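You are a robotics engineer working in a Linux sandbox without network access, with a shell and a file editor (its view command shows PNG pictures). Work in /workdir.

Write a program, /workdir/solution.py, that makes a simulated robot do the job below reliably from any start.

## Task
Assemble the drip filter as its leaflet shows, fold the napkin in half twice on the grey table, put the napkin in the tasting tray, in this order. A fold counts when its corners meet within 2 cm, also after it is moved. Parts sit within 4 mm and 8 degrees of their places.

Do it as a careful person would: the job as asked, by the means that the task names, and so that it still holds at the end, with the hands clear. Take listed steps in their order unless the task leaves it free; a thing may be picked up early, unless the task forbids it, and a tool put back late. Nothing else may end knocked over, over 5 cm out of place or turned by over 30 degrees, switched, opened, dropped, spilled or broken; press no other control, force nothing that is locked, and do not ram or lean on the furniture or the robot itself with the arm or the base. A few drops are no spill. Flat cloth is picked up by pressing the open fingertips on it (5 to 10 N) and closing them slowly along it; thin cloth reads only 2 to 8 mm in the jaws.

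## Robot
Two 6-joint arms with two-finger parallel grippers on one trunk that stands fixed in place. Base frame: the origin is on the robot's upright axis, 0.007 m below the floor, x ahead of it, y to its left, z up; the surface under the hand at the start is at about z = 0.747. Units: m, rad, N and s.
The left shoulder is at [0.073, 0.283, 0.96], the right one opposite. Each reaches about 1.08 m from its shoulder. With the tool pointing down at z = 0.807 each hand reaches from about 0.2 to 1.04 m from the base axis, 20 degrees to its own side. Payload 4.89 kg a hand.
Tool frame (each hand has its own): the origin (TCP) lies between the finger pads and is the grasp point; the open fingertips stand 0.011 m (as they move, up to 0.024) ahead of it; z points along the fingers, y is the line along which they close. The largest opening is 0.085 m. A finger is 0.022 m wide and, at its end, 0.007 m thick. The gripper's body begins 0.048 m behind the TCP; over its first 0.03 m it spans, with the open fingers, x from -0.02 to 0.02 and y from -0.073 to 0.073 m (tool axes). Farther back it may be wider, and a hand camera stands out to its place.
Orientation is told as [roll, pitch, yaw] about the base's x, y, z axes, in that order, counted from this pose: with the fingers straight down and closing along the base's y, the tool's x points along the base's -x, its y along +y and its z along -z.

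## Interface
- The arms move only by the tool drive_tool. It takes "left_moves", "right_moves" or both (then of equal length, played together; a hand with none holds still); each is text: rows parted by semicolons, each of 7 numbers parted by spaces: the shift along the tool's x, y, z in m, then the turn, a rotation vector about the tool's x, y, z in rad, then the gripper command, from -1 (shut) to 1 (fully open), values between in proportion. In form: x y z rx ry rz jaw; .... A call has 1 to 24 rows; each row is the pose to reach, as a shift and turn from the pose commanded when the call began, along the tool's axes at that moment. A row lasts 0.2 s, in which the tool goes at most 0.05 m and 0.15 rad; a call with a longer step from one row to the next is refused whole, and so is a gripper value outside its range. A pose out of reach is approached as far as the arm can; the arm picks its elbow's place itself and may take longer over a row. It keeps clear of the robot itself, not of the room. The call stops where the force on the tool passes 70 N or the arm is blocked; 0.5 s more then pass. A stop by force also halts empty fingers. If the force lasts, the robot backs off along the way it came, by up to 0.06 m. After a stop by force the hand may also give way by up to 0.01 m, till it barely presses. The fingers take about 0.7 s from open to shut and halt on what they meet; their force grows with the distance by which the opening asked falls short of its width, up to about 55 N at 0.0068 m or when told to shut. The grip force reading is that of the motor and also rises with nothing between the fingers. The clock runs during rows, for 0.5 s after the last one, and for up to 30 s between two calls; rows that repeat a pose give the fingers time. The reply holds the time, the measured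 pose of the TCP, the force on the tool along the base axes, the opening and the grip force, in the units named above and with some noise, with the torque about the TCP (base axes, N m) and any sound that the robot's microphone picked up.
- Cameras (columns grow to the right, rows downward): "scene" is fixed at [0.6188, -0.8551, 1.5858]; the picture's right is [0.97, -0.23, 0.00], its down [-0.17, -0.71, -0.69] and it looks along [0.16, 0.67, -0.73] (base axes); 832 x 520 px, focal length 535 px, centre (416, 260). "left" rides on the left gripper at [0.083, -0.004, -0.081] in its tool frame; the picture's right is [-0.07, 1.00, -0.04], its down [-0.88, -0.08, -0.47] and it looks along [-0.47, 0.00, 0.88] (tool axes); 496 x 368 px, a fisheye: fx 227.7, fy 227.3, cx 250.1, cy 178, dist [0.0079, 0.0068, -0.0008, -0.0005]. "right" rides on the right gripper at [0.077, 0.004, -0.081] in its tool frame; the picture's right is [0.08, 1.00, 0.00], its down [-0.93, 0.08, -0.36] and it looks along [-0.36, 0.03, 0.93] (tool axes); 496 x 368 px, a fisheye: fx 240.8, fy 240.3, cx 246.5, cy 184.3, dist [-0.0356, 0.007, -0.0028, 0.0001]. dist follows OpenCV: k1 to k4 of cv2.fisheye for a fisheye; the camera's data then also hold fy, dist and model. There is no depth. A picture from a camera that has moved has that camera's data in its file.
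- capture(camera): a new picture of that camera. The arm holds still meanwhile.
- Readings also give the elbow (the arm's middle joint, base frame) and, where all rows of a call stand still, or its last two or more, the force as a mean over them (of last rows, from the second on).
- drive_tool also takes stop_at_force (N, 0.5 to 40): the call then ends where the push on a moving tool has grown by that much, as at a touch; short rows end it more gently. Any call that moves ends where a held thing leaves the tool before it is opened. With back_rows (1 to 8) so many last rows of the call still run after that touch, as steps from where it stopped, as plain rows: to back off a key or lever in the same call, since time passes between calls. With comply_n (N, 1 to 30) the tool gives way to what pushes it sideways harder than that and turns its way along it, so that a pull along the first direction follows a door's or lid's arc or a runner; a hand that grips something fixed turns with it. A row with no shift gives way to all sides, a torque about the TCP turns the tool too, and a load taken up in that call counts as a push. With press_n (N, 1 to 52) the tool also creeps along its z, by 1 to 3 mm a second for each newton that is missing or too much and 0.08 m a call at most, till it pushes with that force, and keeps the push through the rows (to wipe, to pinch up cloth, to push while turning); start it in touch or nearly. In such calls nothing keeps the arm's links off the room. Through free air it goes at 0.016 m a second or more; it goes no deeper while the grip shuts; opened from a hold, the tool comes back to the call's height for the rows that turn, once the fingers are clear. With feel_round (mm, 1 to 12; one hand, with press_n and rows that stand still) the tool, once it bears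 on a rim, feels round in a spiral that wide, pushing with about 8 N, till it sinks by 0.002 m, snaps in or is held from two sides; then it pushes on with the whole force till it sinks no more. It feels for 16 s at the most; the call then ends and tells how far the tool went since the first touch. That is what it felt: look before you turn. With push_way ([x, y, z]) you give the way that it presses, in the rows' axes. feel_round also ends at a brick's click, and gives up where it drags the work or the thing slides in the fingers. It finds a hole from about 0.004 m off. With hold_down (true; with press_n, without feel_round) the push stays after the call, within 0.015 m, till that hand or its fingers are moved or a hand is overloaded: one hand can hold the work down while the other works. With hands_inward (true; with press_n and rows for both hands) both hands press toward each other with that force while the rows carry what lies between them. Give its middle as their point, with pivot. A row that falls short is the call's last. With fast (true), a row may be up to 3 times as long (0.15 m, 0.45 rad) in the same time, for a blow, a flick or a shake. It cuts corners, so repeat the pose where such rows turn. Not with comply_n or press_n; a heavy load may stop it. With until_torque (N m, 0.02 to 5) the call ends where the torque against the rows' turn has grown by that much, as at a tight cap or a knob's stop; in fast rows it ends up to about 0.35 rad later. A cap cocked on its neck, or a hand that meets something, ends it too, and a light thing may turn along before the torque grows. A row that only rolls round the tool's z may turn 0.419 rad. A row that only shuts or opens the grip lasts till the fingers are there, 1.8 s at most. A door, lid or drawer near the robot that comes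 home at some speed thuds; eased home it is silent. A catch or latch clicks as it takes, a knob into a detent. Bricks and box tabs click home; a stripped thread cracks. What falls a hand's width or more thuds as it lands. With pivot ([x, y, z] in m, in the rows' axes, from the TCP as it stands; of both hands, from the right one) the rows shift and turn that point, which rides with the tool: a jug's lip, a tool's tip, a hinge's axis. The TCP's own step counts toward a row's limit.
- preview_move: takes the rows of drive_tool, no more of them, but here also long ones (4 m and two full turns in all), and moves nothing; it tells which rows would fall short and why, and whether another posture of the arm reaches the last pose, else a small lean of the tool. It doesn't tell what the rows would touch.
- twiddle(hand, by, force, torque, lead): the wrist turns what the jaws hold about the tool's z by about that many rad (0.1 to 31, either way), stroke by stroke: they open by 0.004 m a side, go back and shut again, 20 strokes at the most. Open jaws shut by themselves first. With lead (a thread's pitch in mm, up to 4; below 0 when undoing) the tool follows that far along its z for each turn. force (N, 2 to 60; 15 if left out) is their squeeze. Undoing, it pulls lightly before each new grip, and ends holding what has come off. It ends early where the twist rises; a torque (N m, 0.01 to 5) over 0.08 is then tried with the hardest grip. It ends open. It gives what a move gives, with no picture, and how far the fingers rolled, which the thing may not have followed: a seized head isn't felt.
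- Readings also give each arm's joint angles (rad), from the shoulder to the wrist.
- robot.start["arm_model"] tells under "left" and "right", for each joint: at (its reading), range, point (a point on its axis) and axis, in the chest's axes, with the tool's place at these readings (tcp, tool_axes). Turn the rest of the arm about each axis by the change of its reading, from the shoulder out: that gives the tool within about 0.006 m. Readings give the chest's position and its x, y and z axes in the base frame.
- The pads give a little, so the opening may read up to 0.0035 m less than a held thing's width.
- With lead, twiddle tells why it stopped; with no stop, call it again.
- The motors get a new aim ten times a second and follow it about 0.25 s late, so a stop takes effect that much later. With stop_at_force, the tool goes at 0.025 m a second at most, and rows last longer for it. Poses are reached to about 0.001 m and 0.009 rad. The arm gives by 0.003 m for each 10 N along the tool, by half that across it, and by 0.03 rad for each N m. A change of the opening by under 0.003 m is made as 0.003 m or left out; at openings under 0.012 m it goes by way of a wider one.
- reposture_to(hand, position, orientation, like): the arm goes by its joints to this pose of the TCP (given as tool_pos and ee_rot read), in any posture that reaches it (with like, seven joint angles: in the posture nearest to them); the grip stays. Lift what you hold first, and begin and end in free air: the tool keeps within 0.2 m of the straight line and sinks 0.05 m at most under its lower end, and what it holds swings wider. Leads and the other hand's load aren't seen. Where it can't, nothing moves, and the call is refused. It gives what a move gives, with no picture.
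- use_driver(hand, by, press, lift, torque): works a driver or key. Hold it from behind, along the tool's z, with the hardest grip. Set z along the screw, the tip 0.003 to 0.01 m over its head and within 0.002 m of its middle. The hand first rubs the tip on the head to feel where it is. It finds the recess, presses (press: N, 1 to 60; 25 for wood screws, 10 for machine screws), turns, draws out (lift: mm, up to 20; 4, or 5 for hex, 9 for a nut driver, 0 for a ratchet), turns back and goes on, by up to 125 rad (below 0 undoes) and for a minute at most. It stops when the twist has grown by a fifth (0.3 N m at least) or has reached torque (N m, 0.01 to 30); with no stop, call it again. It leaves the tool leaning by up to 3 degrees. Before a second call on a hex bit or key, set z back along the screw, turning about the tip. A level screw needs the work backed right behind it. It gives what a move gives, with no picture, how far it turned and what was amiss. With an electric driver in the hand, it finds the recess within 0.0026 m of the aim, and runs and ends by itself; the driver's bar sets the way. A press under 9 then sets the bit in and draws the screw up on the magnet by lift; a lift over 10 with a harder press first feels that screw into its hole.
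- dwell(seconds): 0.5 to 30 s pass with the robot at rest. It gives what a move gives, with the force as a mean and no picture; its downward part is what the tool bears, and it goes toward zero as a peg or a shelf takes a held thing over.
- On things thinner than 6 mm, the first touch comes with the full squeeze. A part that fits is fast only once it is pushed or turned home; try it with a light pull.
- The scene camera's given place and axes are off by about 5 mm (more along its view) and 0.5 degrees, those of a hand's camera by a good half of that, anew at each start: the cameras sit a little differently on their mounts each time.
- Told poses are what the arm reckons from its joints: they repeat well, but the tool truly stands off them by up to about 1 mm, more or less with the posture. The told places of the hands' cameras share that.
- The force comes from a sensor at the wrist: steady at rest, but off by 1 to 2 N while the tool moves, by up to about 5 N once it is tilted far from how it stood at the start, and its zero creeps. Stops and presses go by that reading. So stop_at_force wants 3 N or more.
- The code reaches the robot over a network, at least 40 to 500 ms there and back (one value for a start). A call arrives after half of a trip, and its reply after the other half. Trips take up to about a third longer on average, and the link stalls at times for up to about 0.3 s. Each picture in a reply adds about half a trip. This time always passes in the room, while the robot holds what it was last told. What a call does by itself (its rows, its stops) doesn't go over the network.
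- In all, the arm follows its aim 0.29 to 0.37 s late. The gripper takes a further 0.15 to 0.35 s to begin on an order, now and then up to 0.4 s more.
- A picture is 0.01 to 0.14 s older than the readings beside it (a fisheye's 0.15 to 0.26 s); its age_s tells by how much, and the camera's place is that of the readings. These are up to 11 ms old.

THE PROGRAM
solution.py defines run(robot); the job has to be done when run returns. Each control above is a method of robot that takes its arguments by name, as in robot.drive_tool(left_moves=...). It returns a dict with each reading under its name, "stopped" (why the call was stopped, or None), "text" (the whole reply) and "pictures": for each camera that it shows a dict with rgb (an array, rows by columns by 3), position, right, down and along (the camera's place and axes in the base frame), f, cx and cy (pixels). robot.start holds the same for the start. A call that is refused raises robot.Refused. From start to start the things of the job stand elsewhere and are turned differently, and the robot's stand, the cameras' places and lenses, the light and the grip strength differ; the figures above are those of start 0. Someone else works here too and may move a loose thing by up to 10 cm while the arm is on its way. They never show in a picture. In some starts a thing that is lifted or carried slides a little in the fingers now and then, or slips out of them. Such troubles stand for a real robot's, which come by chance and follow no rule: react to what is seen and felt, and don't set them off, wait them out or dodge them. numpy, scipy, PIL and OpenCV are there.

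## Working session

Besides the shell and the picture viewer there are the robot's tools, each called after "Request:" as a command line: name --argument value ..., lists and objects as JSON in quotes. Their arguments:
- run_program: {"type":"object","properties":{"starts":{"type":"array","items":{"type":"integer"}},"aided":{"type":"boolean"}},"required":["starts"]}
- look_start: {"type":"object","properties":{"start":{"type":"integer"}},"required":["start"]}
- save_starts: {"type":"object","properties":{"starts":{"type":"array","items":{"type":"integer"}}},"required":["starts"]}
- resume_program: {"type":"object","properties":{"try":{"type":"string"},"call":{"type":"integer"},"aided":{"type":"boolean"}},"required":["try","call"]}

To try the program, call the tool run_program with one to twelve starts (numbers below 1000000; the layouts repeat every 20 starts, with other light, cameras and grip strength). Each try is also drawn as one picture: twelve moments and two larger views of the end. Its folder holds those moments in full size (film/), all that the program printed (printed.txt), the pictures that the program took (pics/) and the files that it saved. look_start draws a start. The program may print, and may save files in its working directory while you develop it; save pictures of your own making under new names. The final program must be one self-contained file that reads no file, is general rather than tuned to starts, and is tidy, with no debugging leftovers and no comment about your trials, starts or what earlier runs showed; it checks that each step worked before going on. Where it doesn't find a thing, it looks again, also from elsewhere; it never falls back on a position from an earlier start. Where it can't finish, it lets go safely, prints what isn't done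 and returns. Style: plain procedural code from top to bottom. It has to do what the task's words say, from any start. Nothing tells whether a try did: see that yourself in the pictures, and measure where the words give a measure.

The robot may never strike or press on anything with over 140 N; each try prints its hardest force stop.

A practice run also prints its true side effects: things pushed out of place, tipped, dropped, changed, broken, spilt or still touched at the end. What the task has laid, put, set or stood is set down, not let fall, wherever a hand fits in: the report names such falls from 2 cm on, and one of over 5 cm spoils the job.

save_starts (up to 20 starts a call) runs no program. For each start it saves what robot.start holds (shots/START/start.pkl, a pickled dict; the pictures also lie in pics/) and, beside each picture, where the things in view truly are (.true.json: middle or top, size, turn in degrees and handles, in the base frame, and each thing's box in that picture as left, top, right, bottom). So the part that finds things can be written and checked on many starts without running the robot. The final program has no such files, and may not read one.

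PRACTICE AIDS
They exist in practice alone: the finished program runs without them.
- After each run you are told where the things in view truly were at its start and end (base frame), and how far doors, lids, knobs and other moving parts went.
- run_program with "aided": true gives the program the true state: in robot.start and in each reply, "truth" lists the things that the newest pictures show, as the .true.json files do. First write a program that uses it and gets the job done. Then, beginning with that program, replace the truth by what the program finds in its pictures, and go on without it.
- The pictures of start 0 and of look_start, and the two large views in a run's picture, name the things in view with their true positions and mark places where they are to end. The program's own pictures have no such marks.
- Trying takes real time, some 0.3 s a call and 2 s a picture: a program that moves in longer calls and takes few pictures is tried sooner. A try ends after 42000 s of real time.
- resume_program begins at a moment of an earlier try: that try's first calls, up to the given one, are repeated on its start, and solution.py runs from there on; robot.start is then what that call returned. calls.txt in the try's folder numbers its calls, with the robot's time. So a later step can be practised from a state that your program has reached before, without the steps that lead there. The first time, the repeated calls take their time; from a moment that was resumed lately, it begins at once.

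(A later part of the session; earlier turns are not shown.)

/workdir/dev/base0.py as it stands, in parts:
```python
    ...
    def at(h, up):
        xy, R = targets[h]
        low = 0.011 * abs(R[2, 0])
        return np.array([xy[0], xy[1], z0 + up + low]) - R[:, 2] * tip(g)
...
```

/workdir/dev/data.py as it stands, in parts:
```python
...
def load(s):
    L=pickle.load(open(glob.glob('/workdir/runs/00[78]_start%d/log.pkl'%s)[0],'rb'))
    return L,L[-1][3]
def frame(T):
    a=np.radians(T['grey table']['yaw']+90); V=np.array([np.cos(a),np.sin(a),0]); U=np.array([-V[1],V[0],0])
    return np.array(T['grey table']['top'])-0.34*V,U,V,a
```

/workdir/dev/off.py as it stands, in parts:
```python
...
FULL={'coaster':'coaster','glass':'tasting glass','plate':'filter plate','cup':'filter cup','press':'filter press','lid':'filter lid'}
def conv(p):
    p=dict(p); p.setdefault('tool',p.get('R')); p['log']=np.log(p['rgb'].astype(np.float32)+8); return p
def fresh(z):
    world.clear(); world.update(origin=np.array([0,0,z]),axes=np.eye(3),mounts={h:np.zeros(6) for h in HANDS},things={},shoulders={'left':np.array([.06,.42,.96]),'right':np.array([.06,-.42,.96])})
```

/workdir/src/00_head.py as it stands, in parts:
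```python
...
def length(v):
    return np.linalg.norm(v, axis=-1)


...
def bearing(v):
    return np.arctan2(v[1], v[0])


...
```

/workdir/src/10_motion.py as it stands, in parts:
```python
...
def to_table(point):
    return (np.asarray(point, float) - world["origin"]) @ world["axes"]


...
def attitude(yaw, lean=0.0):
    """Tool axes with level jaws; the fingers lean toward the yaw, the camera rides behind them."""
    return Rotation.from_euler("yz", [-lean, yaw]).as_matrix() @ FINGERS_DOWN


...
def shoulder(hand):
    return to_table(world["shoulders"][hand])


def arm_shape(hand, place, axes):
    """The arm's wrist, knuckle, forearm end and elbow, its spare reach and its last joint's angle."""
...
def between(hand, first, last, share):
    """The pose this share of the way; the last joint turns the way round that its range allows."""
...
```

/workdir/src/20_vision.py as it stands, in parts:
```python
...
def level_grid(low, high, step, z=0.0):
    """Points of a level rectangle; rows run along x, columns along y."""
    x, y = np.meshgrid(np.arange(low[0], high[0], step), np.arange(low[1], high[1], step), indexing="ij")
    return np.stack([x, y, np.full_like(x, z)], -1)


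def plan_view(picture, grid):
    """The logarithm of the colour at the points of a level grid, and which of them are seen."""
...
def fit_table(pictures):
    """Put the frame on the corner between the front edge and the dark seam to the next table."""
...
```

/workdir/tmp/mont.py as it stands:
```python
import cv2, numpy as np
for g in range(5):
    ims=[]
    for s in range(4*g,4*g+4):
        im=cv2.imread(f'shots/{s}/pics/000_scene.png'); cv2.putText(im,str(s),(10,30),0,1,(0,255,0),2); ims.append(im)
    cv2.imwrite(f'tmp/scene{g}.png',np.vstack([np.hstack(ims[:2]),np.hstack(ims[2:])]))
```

```bash
cd /workdir && cat dev/base0.py dev/off.py dev/data.py dev/mont.py tmp/t1.py
```

```text
import numpy as np, cv2, pickle, os, time
from scipy.spatial.transform import Rotation as Rot
DOWN = np.diag([-1.0, 1.0, -1.0])
S = {}
LOG = []

def note(reply):
    S['last'] = reply
    if 'truth' in reply:
        tr = reply['truth']
        for t in (tr['things'] if isinstance(tr, dict) and 'things' in tr else tr):
            S.setdefault('truth', {})[t['name']] = t
    return reply

def begin(robot):
    S['robot'] = robot
    note(robot.start)
    S['jaw'] = {h: robot.start[h + '_finger_gap'] for h in ('left', 'right')}

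def pose(h):
    r = S['last']
    return np.array(r[h + '_tool_pos'], float), Rot.from_euler('xyz', r[h + '_ee_rot']).as_matrix() @ DOWN

def ori(yaw=0.0, tilt=0.0, heading=None):
    heading = yaw if heading is None else heading
    ax = np.array([np.sin(heading), -np.cos(heading), 0])
    return Rot.from_rotvec(ax * tilt).as_matrix() @ Rot.from_euler('z', yaw).as_matrix() @ DOWN

def path(ways, step=0.045, turn=0.14, **kw):
    """ways: {hand: [(p, R, jaw), ...]}"""
    cur = {h: pose(h) + (S['jaw'][h],) for h in ways}
    rows = {h: [] for h in ways}
    for k in range(len(next(iter(ways.values())))):
        nxt = {h: tuple(c if w is None else w for c, w in zip(cur[h], ways[h][k])) for h in ways}
        rv = {h: Rot.from_matrix(cur[h][1].T @ nxt[h][1]).as_rotvec() for h in ways}
        n = max(1, *(int(np.ceil(max(np.linalg.norm(np.array(nxt[h][0]) - cur[h][0]) / step, np.linalg.norm(rv[h]) / turn))) for h in ways))
        for h in ways:
            for i in range(1, n + 1):
                t = i / n
                rows[h].append((cur[h][0] + (np.array(nxt[h][0]) - cur[h][0]) * t, cur[h][1] @ Rot.from_rotvec(rv[h] * t).as_matrix(), cur[h][2] + (nxt[h][2] - cur[h][2]) * t))
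            cur[h] = (np.array(nxt[h][0], float), nxt[h][1], nxt[h][2])
    total = len(next(iter(rows.values())))
    i = 0
    while i < total:
        j = min(total, i + 20)
        args = {}
        for h in ways:
            p0, R0 = pose(h)
            args[h + '_moves'] = '; '.join(' '.join('%.5f' % v for v in (*(R0.T @ (p - p0)), *Rot.from_matrix(R0.T @ R).as_rotvec(), np.clip(g / 0.0425 - 1, -1, 1))) for p, R, g in rows[h][i:j])
            S['jaw'][h] = rows[h][j - 1][2]
        t0 = time.time()
        r = note(S['robot'].drive_tool(**args, **kw))
        if r['stopped']:
            print('stopped:', r['stopped'])
            return r
        i = j
    return r

def go(h, p=None, R=None, jaw=None, **kw):
    return path({h: [(p, R, jaw)]}, **kw)

def snap(cam, tag=''):
    r = S['robot'].capture(camera=cam)
    if 'left_tool_pos' in r: note(r)
    elif 'truth' in r:
        last = S['last']; note(r); S['last'] = last
    pic = r['pictures'][cam]
    LOG.append((tag, cam, pic, dict(S.get('truth', {}))))
    return pic

def show(h, tag=''):
    r = S['last']
    print(tag, 't', r['time'], h, r[h + '_tool_pos'], r[h + '_ee_rot'], 'F', r[h + '_wrist_force'], 'gap', r[h + '_finger_gap'], 'grip', r[h + '_grip_force'])

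def dump():
    pickle.dump(LOG, open('log.pkl', 'wb'))

def tip(g):
    return 0.011 + np.sqrt(0.057 ** 2 - (g / 2 - 0.005) ** 2) - 0.043

def rows_call(h, rows, **kw):
    S['jaw'][h] = rows[-1][6]
    r = note(S['robot'].drive_tool(**{h + '_moves': '; '.join(' '.join('%.5f' % v for v in (*x[:6], np.clip(x[6] / 0.0425 - 1, -1, 1))) for x in rows)}, **kw))
    if r['stopped']: print('stopped:', r['stopped'])
    return r

def pinch(h, xy, z0, R, g=0.035, press=7, n=8):
    go(h, [xy[0], xy[1], z0 + 0.08], R, g)
    go(h, [xy[0], xy[1], z0 + tip(g) + 0.012])
    go(h, [xy[0], xy[1], z0 + tip(g) - 0.006], stop_at_force=4, step=0.003)
    show(h, 'touch')
    rows_call(h, [[0] * 6 + [g]] * 2 + [[0] * 6 + [g * (1 - i / n)] for i in range(1, n + 1)] + [[0] * 7], press_n=press)
    show(h, 'pinched')

def nap(tag=''):
    t = S['truth']['napkin']
    c = np.array(t['own_corners'])
    print(tag, t['own_corners'], t['lies_open'], t['top_z'], 'sides', np.round(np.linalg.norm(c - np.roll(c, -1, 0), axis=1), 3))
    return c

def spare(h, p, R):
    m = S['robot'].start['arm_model'][h] if 'arm_model' in S['robot'].start else None
    sh = np.array([0.06, 0.42 if h == 'left' else -0.42, 0.96])
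    side = -1.0 if h == 'left' else 1.0
    w = np.asarray(p) - 0.242 * R[:, 2] - sh
    r = np.hypot(w[0], w[1])
    a = np.arctan2(w[1], w[0]) - side * np.arcsin(min(1, 0.134 / r))
    f = np.array([np.cos(a), np.sin(a), 0]); n = np.array([-f[1], f[0], 0])
    ax = np.cross(R[:, 2], n); ax /= np.linalg.norm(ax)
    e = w - 0.1 * ax
    return 0.817 - np.hypot(e @ f, e[2])

def lean(h, p, yaw, least=0.0, heading=None):
    for t in np.arange(least, 1.2, 0.02):
        if spare(h, p, ori(yaw, t, heading)) > 0.015:
            return t
    return t

def project(pic, P):
    d = np.asarray(P, float) - pic['position']
    x, y, z = d @ pic['right'], d @ pic['down'], d @ pic['along']
    if pic.get('model') == 'fisheye':
        r = np.maximum(np.hypot(x, y), 1e-9); t = np.arctan2(r, z); k = pic['dist']; t2 = t * t
        s = t * (1 + t2 * (k[0] + t2 * (k[1] + t2 * (k[2] + t2 * k[3])))) / r
    else:
        s = 1 / np.maximum(z, 1e-6)
    return np.stack([pic['cx'] + pic['f'] * x * s, pic['cy'] + pic.get('fy', pic['f']) * y * s], -1)

def pinch2(targets, z0, g=0.035, press=7, n=6):
    """targets {h: (xy, R)}"""
    def at(h, up):
        xy, R = targets[h]
        low = 0.011 * abs(R[2, 0])
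        return np.array([xy[0], xy[1], z0 + up + low]) - R[:, 2] * tip(g)
    path({h: [(at(h, 0.07), targets[h][1], g), (at(h, 0.008), None, None)] for h in targets})
    for h in targets:
        go(h, at(h, -0.006), stop_at_force=4, step=0.003)
        R = pose(h)[1]
        rows_call(h, [[0] * 6 + [g]] + [[0] * 6 + [g * (1 - i / n)] for i in range(1, n + 1)], press_n=press, push_way=list(R.T @ [0, 0, -1.0]))
        show(h, 'pinched')

def tips(p, R):
    return np.asarray(p, float) - R[:, 2] * 0.0245
# offline loader: exec's src/*.py into this namespace and converts logged pictures
import glob,sys,pickle,time
sys.path.insert(0,'/workdir/dev')
for _f in sorted(glob.glob('/workdir/src/*.py')): exec(compile(open(_f).read(),_f,'exec'))
from mont import grid as montage
import data
FULL={'coaster':'coaster','glass':'tasting glass','plate':'filter plate','cup':'filter cup','press':'filter press','lid':'filter lid'}
def conv(p):
    p=dict(p); p.setdefault('tool',p.get('R')); p['log']=np.log(p['rgb'].astype(np.float32)+8); return p
def fresh(z):
    world.clear(); world.update(origin=np.array([0,0,z]),axes=np.eye(3),mounts={h:np.zeros(6) for h in HANDS},things={},shoulders={'left':np.array([.06,.42,.96]),'right':np.array([.06,-.42,.96])})
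import pickle,glob,numpy as np
def load(s):
    L=pickle.load(open(glob.glob('/workdir/runs/00[78]_start%d/log.pkl'%s)[0],'rb'))
    return L,L[-1][3]
def frame(T):
    a=np.radians(T['grey table']['yaw']+90); V=np.array([np.cos(a),np.sin(a),0]); U=np.array([-V[1],V[0],0])
    return np.array(T['grey table']['top'])-0.34*V,U,V,a
import pickle,cv2,numpy as np,sys,glob
def grid(ims,cols,w=496,h=368):
    out=[]
    for im in ims:
        s=min(w/im.shape[1],h/im.shape[0]); im=cv2.resize(im,None,fx=s,fy=s,interpolation=cv2.INTER_AREA if s<1 else cv2.INTER_CUBIC)
        if im.ndim==2: im=cv2.cvtColor(im,cv2.COLOR_GRAY2BGR)
        c=np.zeros((h,w,3),np.uint8); c[:im.shape[0],:im.shape[1]]=im[:h,:w]; out.append(c)
    while len(out)%cols: out.append(np.zeros((h,w,3),np.uint8))
    return np.vstack([np.hstack(out[i:i+cols]) for i in range(0,len(out),cols)])
if __name__=='__main__':
    d=sorted(glob.glob('runs/%s*'%sys.argv[1]))[-1]
    L=pickle.load(open(d+'/log.pkl','rb'))
    cv2.imwrite('tmp/a.png',grid([np.ascontiguousarray(l[2]['rgb'][:,:,::-1]) for l in L],int(sys.argv[2]) if len(sys.argv)>2 else 3))
exec(open('dev/off.py').read())
np.set_printoptions(precision=1,suppress=True,linewidth=200)
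for s in map(int,sys.argv[1:]):
    L,T=data.load(s); O,U,V,a=data.frame(T); fresh(O[2]); t0=time.time()
    over=[conv(l[2]) for l in L if l[0]=='over']; sv=[conv(l[2]) for l in L if l[0]=='survey']
    ok=fit_table(over); find_leaflet(over+sv)
    lf=T['drip filter leaflet']; ft,inw=world['leaflet']
    out='%d %s tab %s %.1f leaf %.0f %.1f'%(s,ok,to_table(O+.465*U)[:2]*1000,np.degrees(bearing(world['axes'][:,0])-a),1000*((to_table(lf['centre'])[:2]-ft)@inw-lf['size'][1]/2),np.degrees(bearing(inw)+a)-lf['yaw']-90)
    sc=world['scale']=kit_scale(sv); feet,q=find_parts(sv,list(PARTS)); q={n:q[n] for n in PARTS}
    g,fr=search_area(); m=joint_score(sv,'glass',g,sc)*fr
    for n in feet: m*=length(g-feet[n])>.9*(.032+PARTS[n]['radius'])
    q['x']=m.max()
    feet=calibrate(sv,feet)
    print(s,'s %.3f %.3f/%.3f'%(sc,world['scale'],(T['coaster']['size'][0]+T['filter plate']['size'][0]+T['tasting glass']['size'][2])/.244),'q',(np.array(list(q.values()))*100).astype(int),'err',np.array([length(feet[n][:2]-to_table(T[FULL[n]]['centre'])[:2])*1000 for n in PARTS]),'%.0fs'%(time.time()-t0),flush=True)
```

View /workdir/start0/pics/000_scene.png

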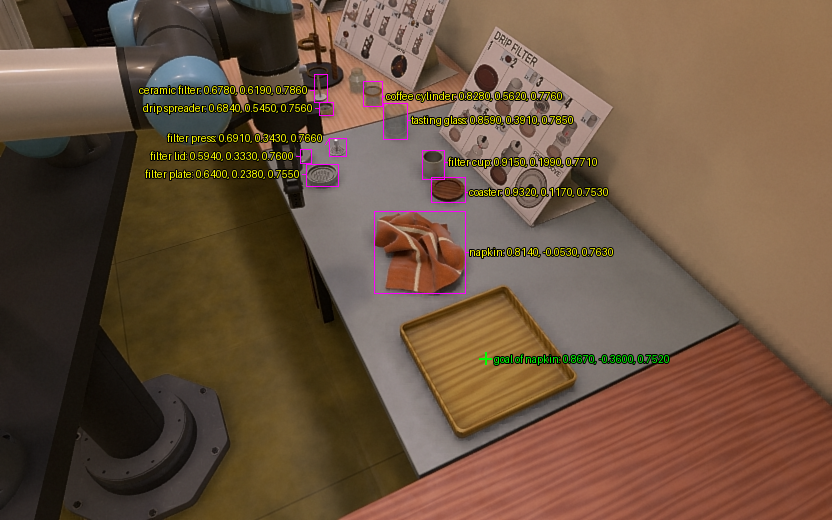

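```bash
cd /workdir && cat dev/e6.py dev/e5.py dev/e3.py; python3 -c "
import pickle
s=pickle.load(open('shots/0/start.pkl','rb'))
print(s.keys()); print(s['arm_model']['left'])
"; cat runs/008_start30/calls.txt | cut -c1-200 | head -30
```

```text
def run(robot):
    begin(robot)
    T = dict(S['truth'])
    z0 = T['grey table']['top'][2]
    a = np.radians(T['grey table']['yaw'] + 90)
    V = np.array([np.cos(a), np.sin(a), 0]); U = np.array([-V[1], V[0], 0]); Z = np.array([0, 0, 1.0])
    O = np.array(T['grey table']['top']) - 0.34 * V
    W = lambda u, d, z: O + u * U + d * V + z * Z
    def shot(h, tag):
        pic = snap(h, tag); pic['tcp'], pic['R'] = pose(h); pic['gap'] = S['last'][h + '_finger_gap']; pic['hand'] = h
    def view(h, u, d, z, yaw, t=0):
        p = W(u, d, z); R = ori(a + yaw, t); sh = np.array([0.06, 0.42 if h == 'left' else -0.42, p[2]])
        while spare(h, p, R) < 0.015: p += 0.01 * (sh - p)
        go(h, p, R); shot(h, 'survey')
    LOG.append(('start', 'scene', robot.start['pictures']['scene'], T))
    path({'left': [([0.68, 0.22, 1.1], ori(0, -0.15), 0.085)], 'right': [([0.68, -0.38, 1.1], ori(0, -0.15), 0.085)]})
    shot('left', 'over'); shot('right', 'over')
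    go('right', [0.45, -0.5, 1.08], ori())
    view('left', 0.36, 0.18, 0.17, 0)
    view('left', 0.14, 0.18, 0.17, 0)
    view('left', 0.30, 0.30, 0.17, -1.5)
    go('left', [0.45, 0.5, 1.08], ori())
    snap('scene', 'clear')
    view('right', -0.03, 0.26, 0.17, 0)
    view('right', 0.18, 0.30, 0.17, 1.5)
    view('right', 0.22, 0.26, 0.17, 2.9, -0.3)
    dump()
def run(robot):
    begin(robot)
    T = dict(S['truth'])
    z0 = T['grey table']['top'][2]
    h = 'left'
    go('right', [0.5, -0.5, 1.08], ori())
    for n in ['filter plate', 'filter lid', 'filter cup', 'coaster', 'filter press', 'tasting glass']:
        for k, (yaw, up, back) in enumerate([(0, .13, 0), (0, .12, 0), (-2.2, .12, .02), (-1.1, .15, -.04), (1.1, .12, 0), (2.2, .14, -.04)]):
            c = np.array(S['truth'][n]['centre'])
            go(h, [c[0] - back * np.cos(yaw), c[1] - back * np.sin(yaw), z0 + up], ori(yaw), 0.085)
            snap(h, n)
    go(h, [0.7, 0.42, z0 + 0.13], ori(), 0)
    go(h, [0.7, 0.42, z0 + 0.035])
    go(h, [0.7, 0.42, z0 + 0.01], stop_at_force=4, step=0.002)
    show(h, 'table')
    go(h, [0.7, 0.42, z0 + 0.13])
    for n, g0, g1 in (('coaster', 0.035, 0.058), ('filter plate', 0.03, 0.05), ('filter plate', 0.05, 0.066)):
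        c = np.array(S['truth'][n]['centre'])
        go(h, [c[0], c[1], z0 + 0.13], ori(), g0)
        go(h, [c[0], c[1], z0 + 0.02 + tip(g0)])
        go(h, [c[0], c[1], z0 + tip(g0)], stop_at_force=4, step=0.002)
        show(h, n + ' floor')
        print(pose(h)[0][2] - tip(g0) - z0)
        p = pose(h)[0]
        rows_call(h, [[0, 0, tip(g0) - tip(g) - 0.0007, 0, 0, 0, g] for g in np.linspace(g0, g1, 6)])
        show(h, 'opened')
        go(h, p + [0, 0, 0.06], step=0.02)
        show(h, 'lifted')
        snap(h, 'held'); print(S['truth'][n]['centre'], S['truth'][n]['tilt'])
        q = p + ([-0.03, 0.08, 0] if n == 'coaster' else [0, 0, 0])
        go(h, q + [0, 0, 0.06])
        go(h, q + [0, 0, -0.005], stop_at_force=4, step=0.004)
        go(h, pose(h)[0] + [0, 0, 0.004], None, g0)
        go(h, q + [0, 0, 0.1])
        snap(h, 'put'); print(S['truth'][n]['centre'], S['truth'][n]['tilt'])
    dump()
def run(robot):
    begin(robot)
    T = dict(S['truth'])
    z0 = T['grey table']['top'][2]
    a = np.radians(T['grey table']['yaw'] + 90)
    V = np.array([np.cos(a), np.sin(a), 0]); U = np.array([-V[1], V[0], 0]); Z = np.array([0, 0, 1.0])
    O = np.array(T['grey table']['top']) - 0.34 * V
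    W = lambda u, d, z: O + u * U + d * V + z * Z
    c = nap()
    mid = np.array(T['napkin']['centre'])
    tg = {}
    for h, k in (('right', 3), ('left', 2)):
        d = (mid - c[k])[:2]; d /= np.linalg.norm(d)
        xy = c[k][:2] + d * 0.025
        tg[h] = (xy, ori(a, lean(h, [*xy, z0 + 0.08], a)))
    pinch2(tg, z0)
    path({h: [(pose(h)[0] + [-0.05, 0, 0.12], None, None)] for h in tg})
    u0 = -0.04
    def both(w, d, z, t):
        R = ori(a, t)
        return {h: [(tips(W(u0 + s * w / 2, d, z), R), R, None)] for h, s in (('left', 1), ('right', -1))}
    path(both(0.22, 0.2, 0.35, 0.6))
    for w in (0.24, 0.25, 0.26, 0.27, 0.28, 0.29):
        path(both(w, 0.2, 0.35, 0.6))
        note(robot.dwell(seconds=0.5))
        show('left', w); show('right', w)
        f = np.array(S['last']['right_wrist_force']) - S['last']['left_wrist_force']
        if f @ U > 4: break
    snap('scene'); nap()
    snap('left')
    w -= 0.01
    path(both(w, 0.37, 0.32, 0.8))
    path(both(w, 0.34, 0.26, 0.8))
    snap('scene'); nap()
    path(both(w, 0.06, 0.02, 0.8), step=0.025)
    snap('scene'); nap()
    path({h: [(None, None, 0.04)] for h in tg})
    path(both(w, 0.0, 0.1, 0.8))
    path({'left': [(W(0.4, 0, 0.25), ori(a), None)], 'right': [(W(u0, 0.2, 0.22), ori(a, -0.2), 0.085)]})
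    snap('right'); nap()
    snap('scene')
    dump()
dict_keys(['stopped', 'text', 'time', 'left_tool_pos', 'left_ee_rot', 'left_wrist_force', 'left_ft_torque', 'left_finger_gap', 'left_grip_force', 'left_joint angles', 'left_elbow', 'right_tool_pos', 'right_ee_rot', 'right_wrist_force', 'right_ft_torque', 'right_finger_gap', 'right_grip_force', 'right_joint angles', 'right_elbow', 'chest position', 'chest axes', 'pictures', 'arm_model'])
{'at': [-0.09268, 0.12008, 0.0, 1.62577, 1.74568, 1.57062, -0.09215], 'range': [[-2.96706, 2.96706], [-1.65806, 1.95477], [0.0, 0.0], [0.03491, 2.86234], [-1.15192, 4.76475], [-2.96706, 2.96706], [-3.05433, 3.05433]], 'point': [[0.06, 0.42, 0.0], [0.0728, 0.2826, 0.0], [0.0728, 0.2826, 0.0], [0.1113, 0.4177, 0.4219], [0.4957, 0.4535, 0.3537], [0.5075, 0.327, 0.3537], [0.607, 0.3363, 0.2537]], 'axis': [[0.0, 0.0, -1.0], [-0.0926, 0.9957, 0.0], [0.0, 0.0, 0.0], [-0.0926, 0.9957, 0.0], [0.0926, -0.9957, 0.0], [0.9957, 0.0926, -0.0001], [0.0001, 0.0001, 1.0]], 'slides': [False, False, False, False, False, False, False], 'tcp': [0.607, 0.3363, 0.1117], 'tool_axes': [[-1.0, -0.0005, 0.0001], [-0.0005, 1.0, -0.0001], [-0.0001, -0.0001, -1.0]]}
1 1.8 s drive_tool
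2 1.9 s capture
3 2.1 s capture
4 4.2 s drive_tool
5 6.0 s drive_tool
6 6.1 s capture
7 8.8 s drive_tool
8 8.9 s capture
9 12.8 s drive_tool
10 12.9 s capture
11 16.9 s drive_tool
12 16.9 s capture
13 20.1 s drive_tool
14 20.2 s capture
15 23.2 s drive_tool
16 23.3 s capture
17 26.3 s drive_tool
18 26.4 s capture
```

```bash
cd /workdir && cat > tmp/t2.py <<'EOF'
exec(open('dev/off.py').read())
np.set_printoptions(precision=3,suppress=True,linewidth=200)
s=pickle.load(open('shots/0/start.pkl','rb'))
fresh(0.0)
def fk(h,q):
    m=s['arm_model'][h]; pts=np.array(m['point']+[m['tcp']]); ax=np.array(m['axis']); R=np.array(m['tool_axes']).T
    for i in range(7):
        if i==2: continue
        r=Rotation.from_rotvec(ax[i]*(q[i]-m['at'][i])).as_matrix()
        pts[i+1:]=(pts[i+1:]-pts[i])@r.T+pts[i]; ax[i+1:]=ax[i+1:]@r.T; R=r@R
    return pts+[0,0,.96],R
rng=np.random.default_rng(0)
for h in HANDS:
    print(s['arm_model'][h]['range'],s['arm_model'][h]['axis'])
    for k in range(4):
        q=np.array(s['arm_model'][h]['at'])+rng.normal(size=7)*[.3,.3,0,.3,.4,.4,1.2]
        pts,R=fk(h,q)
        (w,kn,fo,el),spare,spin=arm_shape(h,pts[-1],R)
        print(h,w-pts[6],kn-pts[5],fo-pts[4],el-pts[3],spare,spin,q[6])
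print(attitude(0,0.3))
for h in HANDS:
  a=(np.array([.7,.1,.9]),attitude(-2,0.3),0); b=(np.array([.8,-.1,.9]),attitude(2,-.2),0)
  print(abs(between(h,a,b,0)[1]-a[1]).max(),abs(between(h,a,b,1)[1]-b[1]).max())
for st in range(20,40):
    L,T=data.load(st); O,U,V,a=data.frame(T); fresh(O[2]); world['axes']=Rotation.from_euler('z',a).as_matrix(); world['origin']=O+.475*U-.01*V
    out=[]
    for n in PARTS:
        c=to_table(L[0][3].get(FULL[n],T[FULL[n]])['centre']); r=[]
        for h in HANDS:
            y=bearing(c-shoulder(h))
            r.append(next((int(l) for l in range(0,90) if arm_shape(h,at(c,0.07),attitude(y,np.radians(l)))[1]>0.012),99))
        out.append('(%.2f %.2f) %2d/%2d'%(c[0],c[1],*r))
    print(st,shoulder('left')[:2],shoulder('right')[:2],' '.join(out))
EOF
python3 tmp/t2.py
```

```text
[[-2.96706, 2.96706], [-1.65806, 1.95477], [0.0, 0.0], [0.03491, 2.86234], [-1.15192, 4.76475], [-2.96706, 2.96706], [-3.05433, 3.05433]] [[0.0, 0.0, -1.0], [-0.0926, 0.9957, 0.0], [0.0, 0.0, 0.0], [-0.0926, 0.9957, 0.0], [0.0926, -0.9957, 0.0], [0.9957, 0.0926, -0.0001], [0.0001, 0.0001, 1.0]]
left [ 0.021 -0.013  0.097] [-0.  0.  0.] [-0.     0.007  0.   ] [-0.     0.007  0.   ] 0.26424260579952397 1.4725116592863705 1.4726500541561647
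left [-0.008  0.083  0.055] [-0.  0. -0.] [ 0.001  0.007 -0.   ] [0.001 0.007 0.   ] 0.20206774068133848 -0.35481981992389705 -0.3546999967190549
left [-0.019 -0.055  0.081] [-0.  0.  0.] [-0.003  0.006  0.   ] [-0.003  0.006  0.   ] 0.2274036097948715 -0.24650861755888814 -0.24639159553284112
left [0.012 0.027 0.096] [-0.  0. -0.] [ 0.002  0.007 -0.   ] [0.002 0.007 0.   ] 0.33992917763608 -1.1983275910456368 -1.1982204515101031
[[-2.96706, 2.96706], [-1.65806, 1.95477], [0.0, 0.0], [0.03491, 2.86234], [-1.15192, 4.76475], [-2.96706, 2.96706], [-3.05433, 3.05433]] [[0.0, 0.0, 1.0], [-0.1681, 0.9858, 0.0], [0.0, 0.0, 0.0], [-0.1681, 0.9858, 0.0], [0.1681, -0.9858, 0.0], [-0.9858, -0.1681, -0.0001], [0.0, 0.0004, -1.0]]
right [0.006 0.022 0.097] [ 0. -0. -0.] [ 0.    -0.007 -0.   ] [ 0.    -0.007 -0.   ] 0.2140285809180169 -0.4256107678646505 0.42567094700760905
right [-0.031 -0.059  0.074] [ 0. -0. -0.] [ 0.002 -0.007 -0.   ] [ 0.002 -0.007 -0.   ] 0.30236624053454075 -1.9846191157016004 1.984788529686875
right [-0.064  0.043  0.064] [ 0. -0.  0.] [ 0.004 -0.006  0.   ] [ 0.004 -0.006  0.   ] 0.2054505762244555 -2.329908393781989 2.33004184383935
right [ 0.015 -0.049  0.086] [ 0.  0. -0.] [ 0.004 -0.006 -0.   ] [ 0.004 -0.006 -0.   ] 0.23121210068477238 -0.6421503989833102 0.6422264722184099
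[[-0.955  0.     0.296]
 [ 0.     1.     0.   ]
 [-0.296  0.    -0.955]]
1.1102230246251565e-16 4.440892098500626e-16
1.1102230246251565e-16 2.220446049250313e-16
20 [-0.425  0.12 ] [-0.6   -0.701] (0.36 -0.36)  4/31 (0.35 -0.07)  0/99 (0.10 -0.18)  0/ 0 (0.37 -0.27)  0/45 (0.18 -0.09)  0/20 (0.08 -0.08)  0/ 4
21 [-0.597  0.157] [-0.466 -0.673] (0.32 -0.34) 38/ 0 (0.19 -0.07)  0/ 0 (0.06 -0.20)  0/ 0 (0.19 -0.15)  0/ 0 (0.41 -0.12) 38/34 (0.17 -0.33)  0/ 0
22 [-0.511  0.167] [-0.628 -0.665] (0.13 -0.08)  0/11 (0.31 -0.11)  0/99 (0.07 -0.31)  0/ 0 (0.15 -0.38)  0/ 0 (0.13 -0.22)  0/ 0 (0.30 -0.24)  0/30
23 [-0.539  0.173] [-0.568 -0.666] (0.27 -0.19)  0/14 (0.25 -0.04)  0/32 (0.38 -0.09) 11/99 (0.12 -0.10)  0/ 0 (0.16 -0.24)  0/ 0 (0.15 -0.40)  0/ 0
24 [-0.615  0.134] [-0.484 -0.696] (0.32 -0.36) 48/ 0 (0.42 -0.25) 99/25 (0.15 -0.30)  0/ 0 (0.27 -0.09)  2/16 (0.13 -0.05)  0/ 0 (0.12 -0.18)  0/ 0
25 [-0.444  0.03 ] [-0.59  -0.798] (0.07 -0.16)  0/ 2 (0.18 -0.08)  0/40 (0.13 -0.32)  0/ 0 (0.25 -0.10)  0/99 (0.05 -0.08)  0/14 (0.26 -0.26)  0/26
26 [-0.433  0.06 ] [-0.579 -0.767] (0.26 -0.16)  0/37 (0.37 -0.29)  0/45 (0.21 -0.35)  0/ 0 (0.12 -0.10)  0/14 (0.38 -0.07)  0/99 (0.16 -0.23)  0/ 2
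27 [-0.581  0.056] [-0.436 -0.771] (0.29 -0.15)  0/13 (0.40 -0.13) 23/42 (0.27 -0.28)  3/ 0 (0.06 -0.26)  0/ 0 (0.20 -0.16)  0/ 0 (0.06 -0.06)  0/ 0
28 [-0.537  0.122] [-0.494 -0.716] (0.30 -0.34) 11/ 0 (0.31 -0.06)  0/36 (0.18 -0.22)  0/ 0 (0.05 -0.34)  0/ 0 (0.04 -0.14)  0/ 0 (0.16 -0.10)  0/ 0
29 [-0.639  0.106] [-0.45  -0.712] (0.31 -0.37) 47/ 0 (0.10 -0.21)  0/ 0 (0.10 -0.07)  0/ 0 (0.40 -0.14) 99/32 (0.23 -0.07)  0/ 8 (0.30 -0.18) 17/ 2
30 [-0.524  0.086] [-0.495 -0.754] (0.20 -0.25)  0/ 0 (0.07 -0.23)  0/ 0 (0.39 -0.38) 32/14 (0.27 -0.06)  0/32 (0.06 -0.10)  0/ 0 (0.29 -0.25)  0/ 6
31 [-0.438  0.162] [-0.598 -0.663] (0.19 -0.32)  0/ 0 (0.40 -0.41) 28/32 (0.20 -0.14)  0/10 (0.16 -0.04)  0/19 (0.40 -0.16)  0/99 (0.07 -0.17)  0/ 0
32 [-0.488  0.053] [-0.576 -0.783] (0.33 -0.18)  0/99 (0.24 -0.10)  0/48 (0.14 -0.22)  0/ 1 (0.07 -0.10)  0/ 9 (0.04 -0.30)  0/ 0 (0.25 -0.30)  0/12
33 [-0.496  0.12 ] [-0.598 -0.714] (0.35 -0.13)  0/99 (0.22 -0.15)  0/21 (0.11 -0.17)  0/ 0 (0.30 -0.04)  0/99 (0.30 -0.33)  2/16 (0.13 -0.30)  0/ 0
34 [-0.65   0.112] [-0.433 -0.699] (0.31 -0.30) 39/ 0 (0.14 -0.12)  0/ 0 (0.15 -0.24)  0/ 0 (0.29 -0.10) 14/ 8 (0.02 -0.28)  0/ 0 (0.04 -0.08)  0/ 0
35 [-0.584  0.205] [-0.496 -0.63 ] (0.36 -0.32) 99/ 0 (0.34 -0.06) 14/29 (0.13 -0.09)  0/ 0 (0.16 -0.39) 11/ 0 (0.31 -0.23) 23/ 0 (0.22 -0.18)  0/ 0
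36 [-0.633  0.122] [-0.429 -0.693] (0.36 -0.30) 99/ 0 (0.33 -0.16) 23/ 4 (0.20 -0.11)  0/ 0 (0.41 -0.21) 99/14 (0.19 -0.23)  0/ 0 (0.11 -0.12)  0/ 0
37 [-0.545  0.073] [-0.472 -0.764] (0.07 -0.14)  0/ 0 (0.38 -0.24) 18/24 (0.12 -0.04)  0/ 6 (0.20 -0.31)  0/ 0 (0.26 -0.11)  0/19 (0.10 -0.29)  0/ 0
38 [-0.575  0.151] [-0.516 -0.687] (0.19 -0.34)  0/ 0 (0.38 -0.07) 16/99 (0.08 -0.09)  0/ 0 (0.39 -0.23) 36/29 (0.14 -0.17)  0/ 0 (0.21 -0.20)  0/ 0
39 [-0.512  0.098] [-0.571 -0.74 ] (0.23 -0.20)  0/14 (0.32 -0.35)  8/16 (0.37 -0.09)  0/99 (0.09 -0.16)  0/ 0 (0.09 -0.05)  0/12 (0.17 -0.06)  0/24
```

```bash
cd /workdir && cat > tmp/t3.py <<'EOF'
exec(open('dev/off.py').read())
np.set_printoptions(precision=2,suppress=True,linewidth=200)
ims=[]
for st in range(20,40):
    L,T=data.load(st); O,U,V,a=data.frame(T); fresh(O[2])
    over=[conv(l[2]) for l in L if l[0]=='over']; fit_table(over)
    g=level_grid((-0.03,-1.0),(0.6,-0.15),0.002)
    v,seen=plan_view(over[1],g)
    im=(np.exp(v)-8)*(0.4+0.6*seen[...,None])
    ims.append(np.clip(im,0,255).astype(np.uint8)[::-1,::-1,::-1].copy())
    tab=np.median(v[seen&(g[...,0]>0)&(g[...,0]<.4)&(g[...,1]>-.95)],0)
    o=[]
    for n in ('napkin','tasting tray','coaster'):
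        c=to_table(T[n].get('centre',T[n].get('top')))
        m=length(g[...,:2]-c[:2])<(0.03 if n=='coaster' else 0.07)
        if m.any():
            x=np.median(v[m],0)-tab; o.append(np.array([x[0]-x[1],x[1]-x[2],x[0]]))
    print(st,np.exp(tab)-8,*o)
cv2.imwrite('tmp/a.png',montage(ims,5,380,282))
EOF
python3 tmp/t3.py
```

```text
20 [132.35 128.76 114.88] [ 0.49  0.32 -0.08] [0.17 0.32 0.27] [ 0.44  0.15 -0.23]
21 [157.08 133.05 119.56] [ 0.58  0.21 -0.06] [0.18 0.55 0.18] [ 0.29  0.37 -0.32]
22 [161.65 153.54 143.  ] [ 0.42  0.33 -0.76] [0.22 0.49 0.18]
23 [143.78 139.34 127.69] [ 0.55  0.24 -0.08] [0.15 0.36 0.18] [ 0.28  0.26 -0.3 ]
24 [163.37 150.04 149.45] [ 0.46  0.28 -0.22] [0.17 0.17 0.26] [ 0.28  0.24 -0.27]
25 [150.41 153.37 138.65] [ 0.56  0.12 -0.14] [0.19 0.26 0.21] [ 0.31  0.11 -0.35]
26 [161.39 163.5  148.38] [0.64 0.4  0.09] [0.19 0.34 0.13] [ 0.24  0.15 -0.46]
27 [157.94 154.   144.06] [0.63 0.18 0.  ] [0.17 0.17 0.17] [ 0.32  0.11 -0.25]
28 [128.4  127.25 111.32] [ 0.54  0.43 -0.14] [0.19 0.45 0.04] [ 0.3   0.17 -0.43]
29 [134.71 138.42 114.42] [ 0.54  0.44 -0.01] [0.25 0.29 0.41] [ 0.36  0.06 -0.16]
30 [151.79 149.87 131.53] [ 0.55  0.48 -0.22] [0.13 0.31 0.05] [ 0.3   0.06 -0.39]
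31 [157.26 148.95 135.5 ] [ 0.6   0.26 -0.09] [0.19 0.28 0.11] [ 0.35  0.28 -0.28]
32 [188.17 177.39 147.32] [ 0.49  0.49 -0.02] [0.08 0.32 0.01] [ 0.27  0.39 -0.29]
33 [161.87 157.35 148.7 ] [ 0.58  0.31 -0.08] [0.21 0.24 0.23] [ 0.29  0.21 -0.33]
34 [168.28 166.99 145.25] [ 0.57  0.35 -0.22] [0.19 0.41 0.26] [ 0.3   0.18 -0.38]
35 [144.32 137.92 128.19] [0.57 0.23 0.  ] [0.2  0.63 0.22] [ 0.07  0.19 -1.07]
36 [146.15 147.77 150.58] [ 0.63  0.24 -0.1 ] [0.16 0.4  0.09] [ 0.24  0.34 -0.45]
37 [169.29 172.75 154.37] [0.58 0.51 0.09] [0.15 0.22 0.23] [ 0.24  0.18 -0.35]
38 [133.95 137.39 131.23] [ 0.62  0.33 -0.04] [0.23 0.29 0.28] [ 0.29  0.06 -0.24]
39 [156.97 158.72 144.61] [0.6  0.17 0.  ] [0.17 0.28 0.22] [ 0.36  0.23 -0.18]
```

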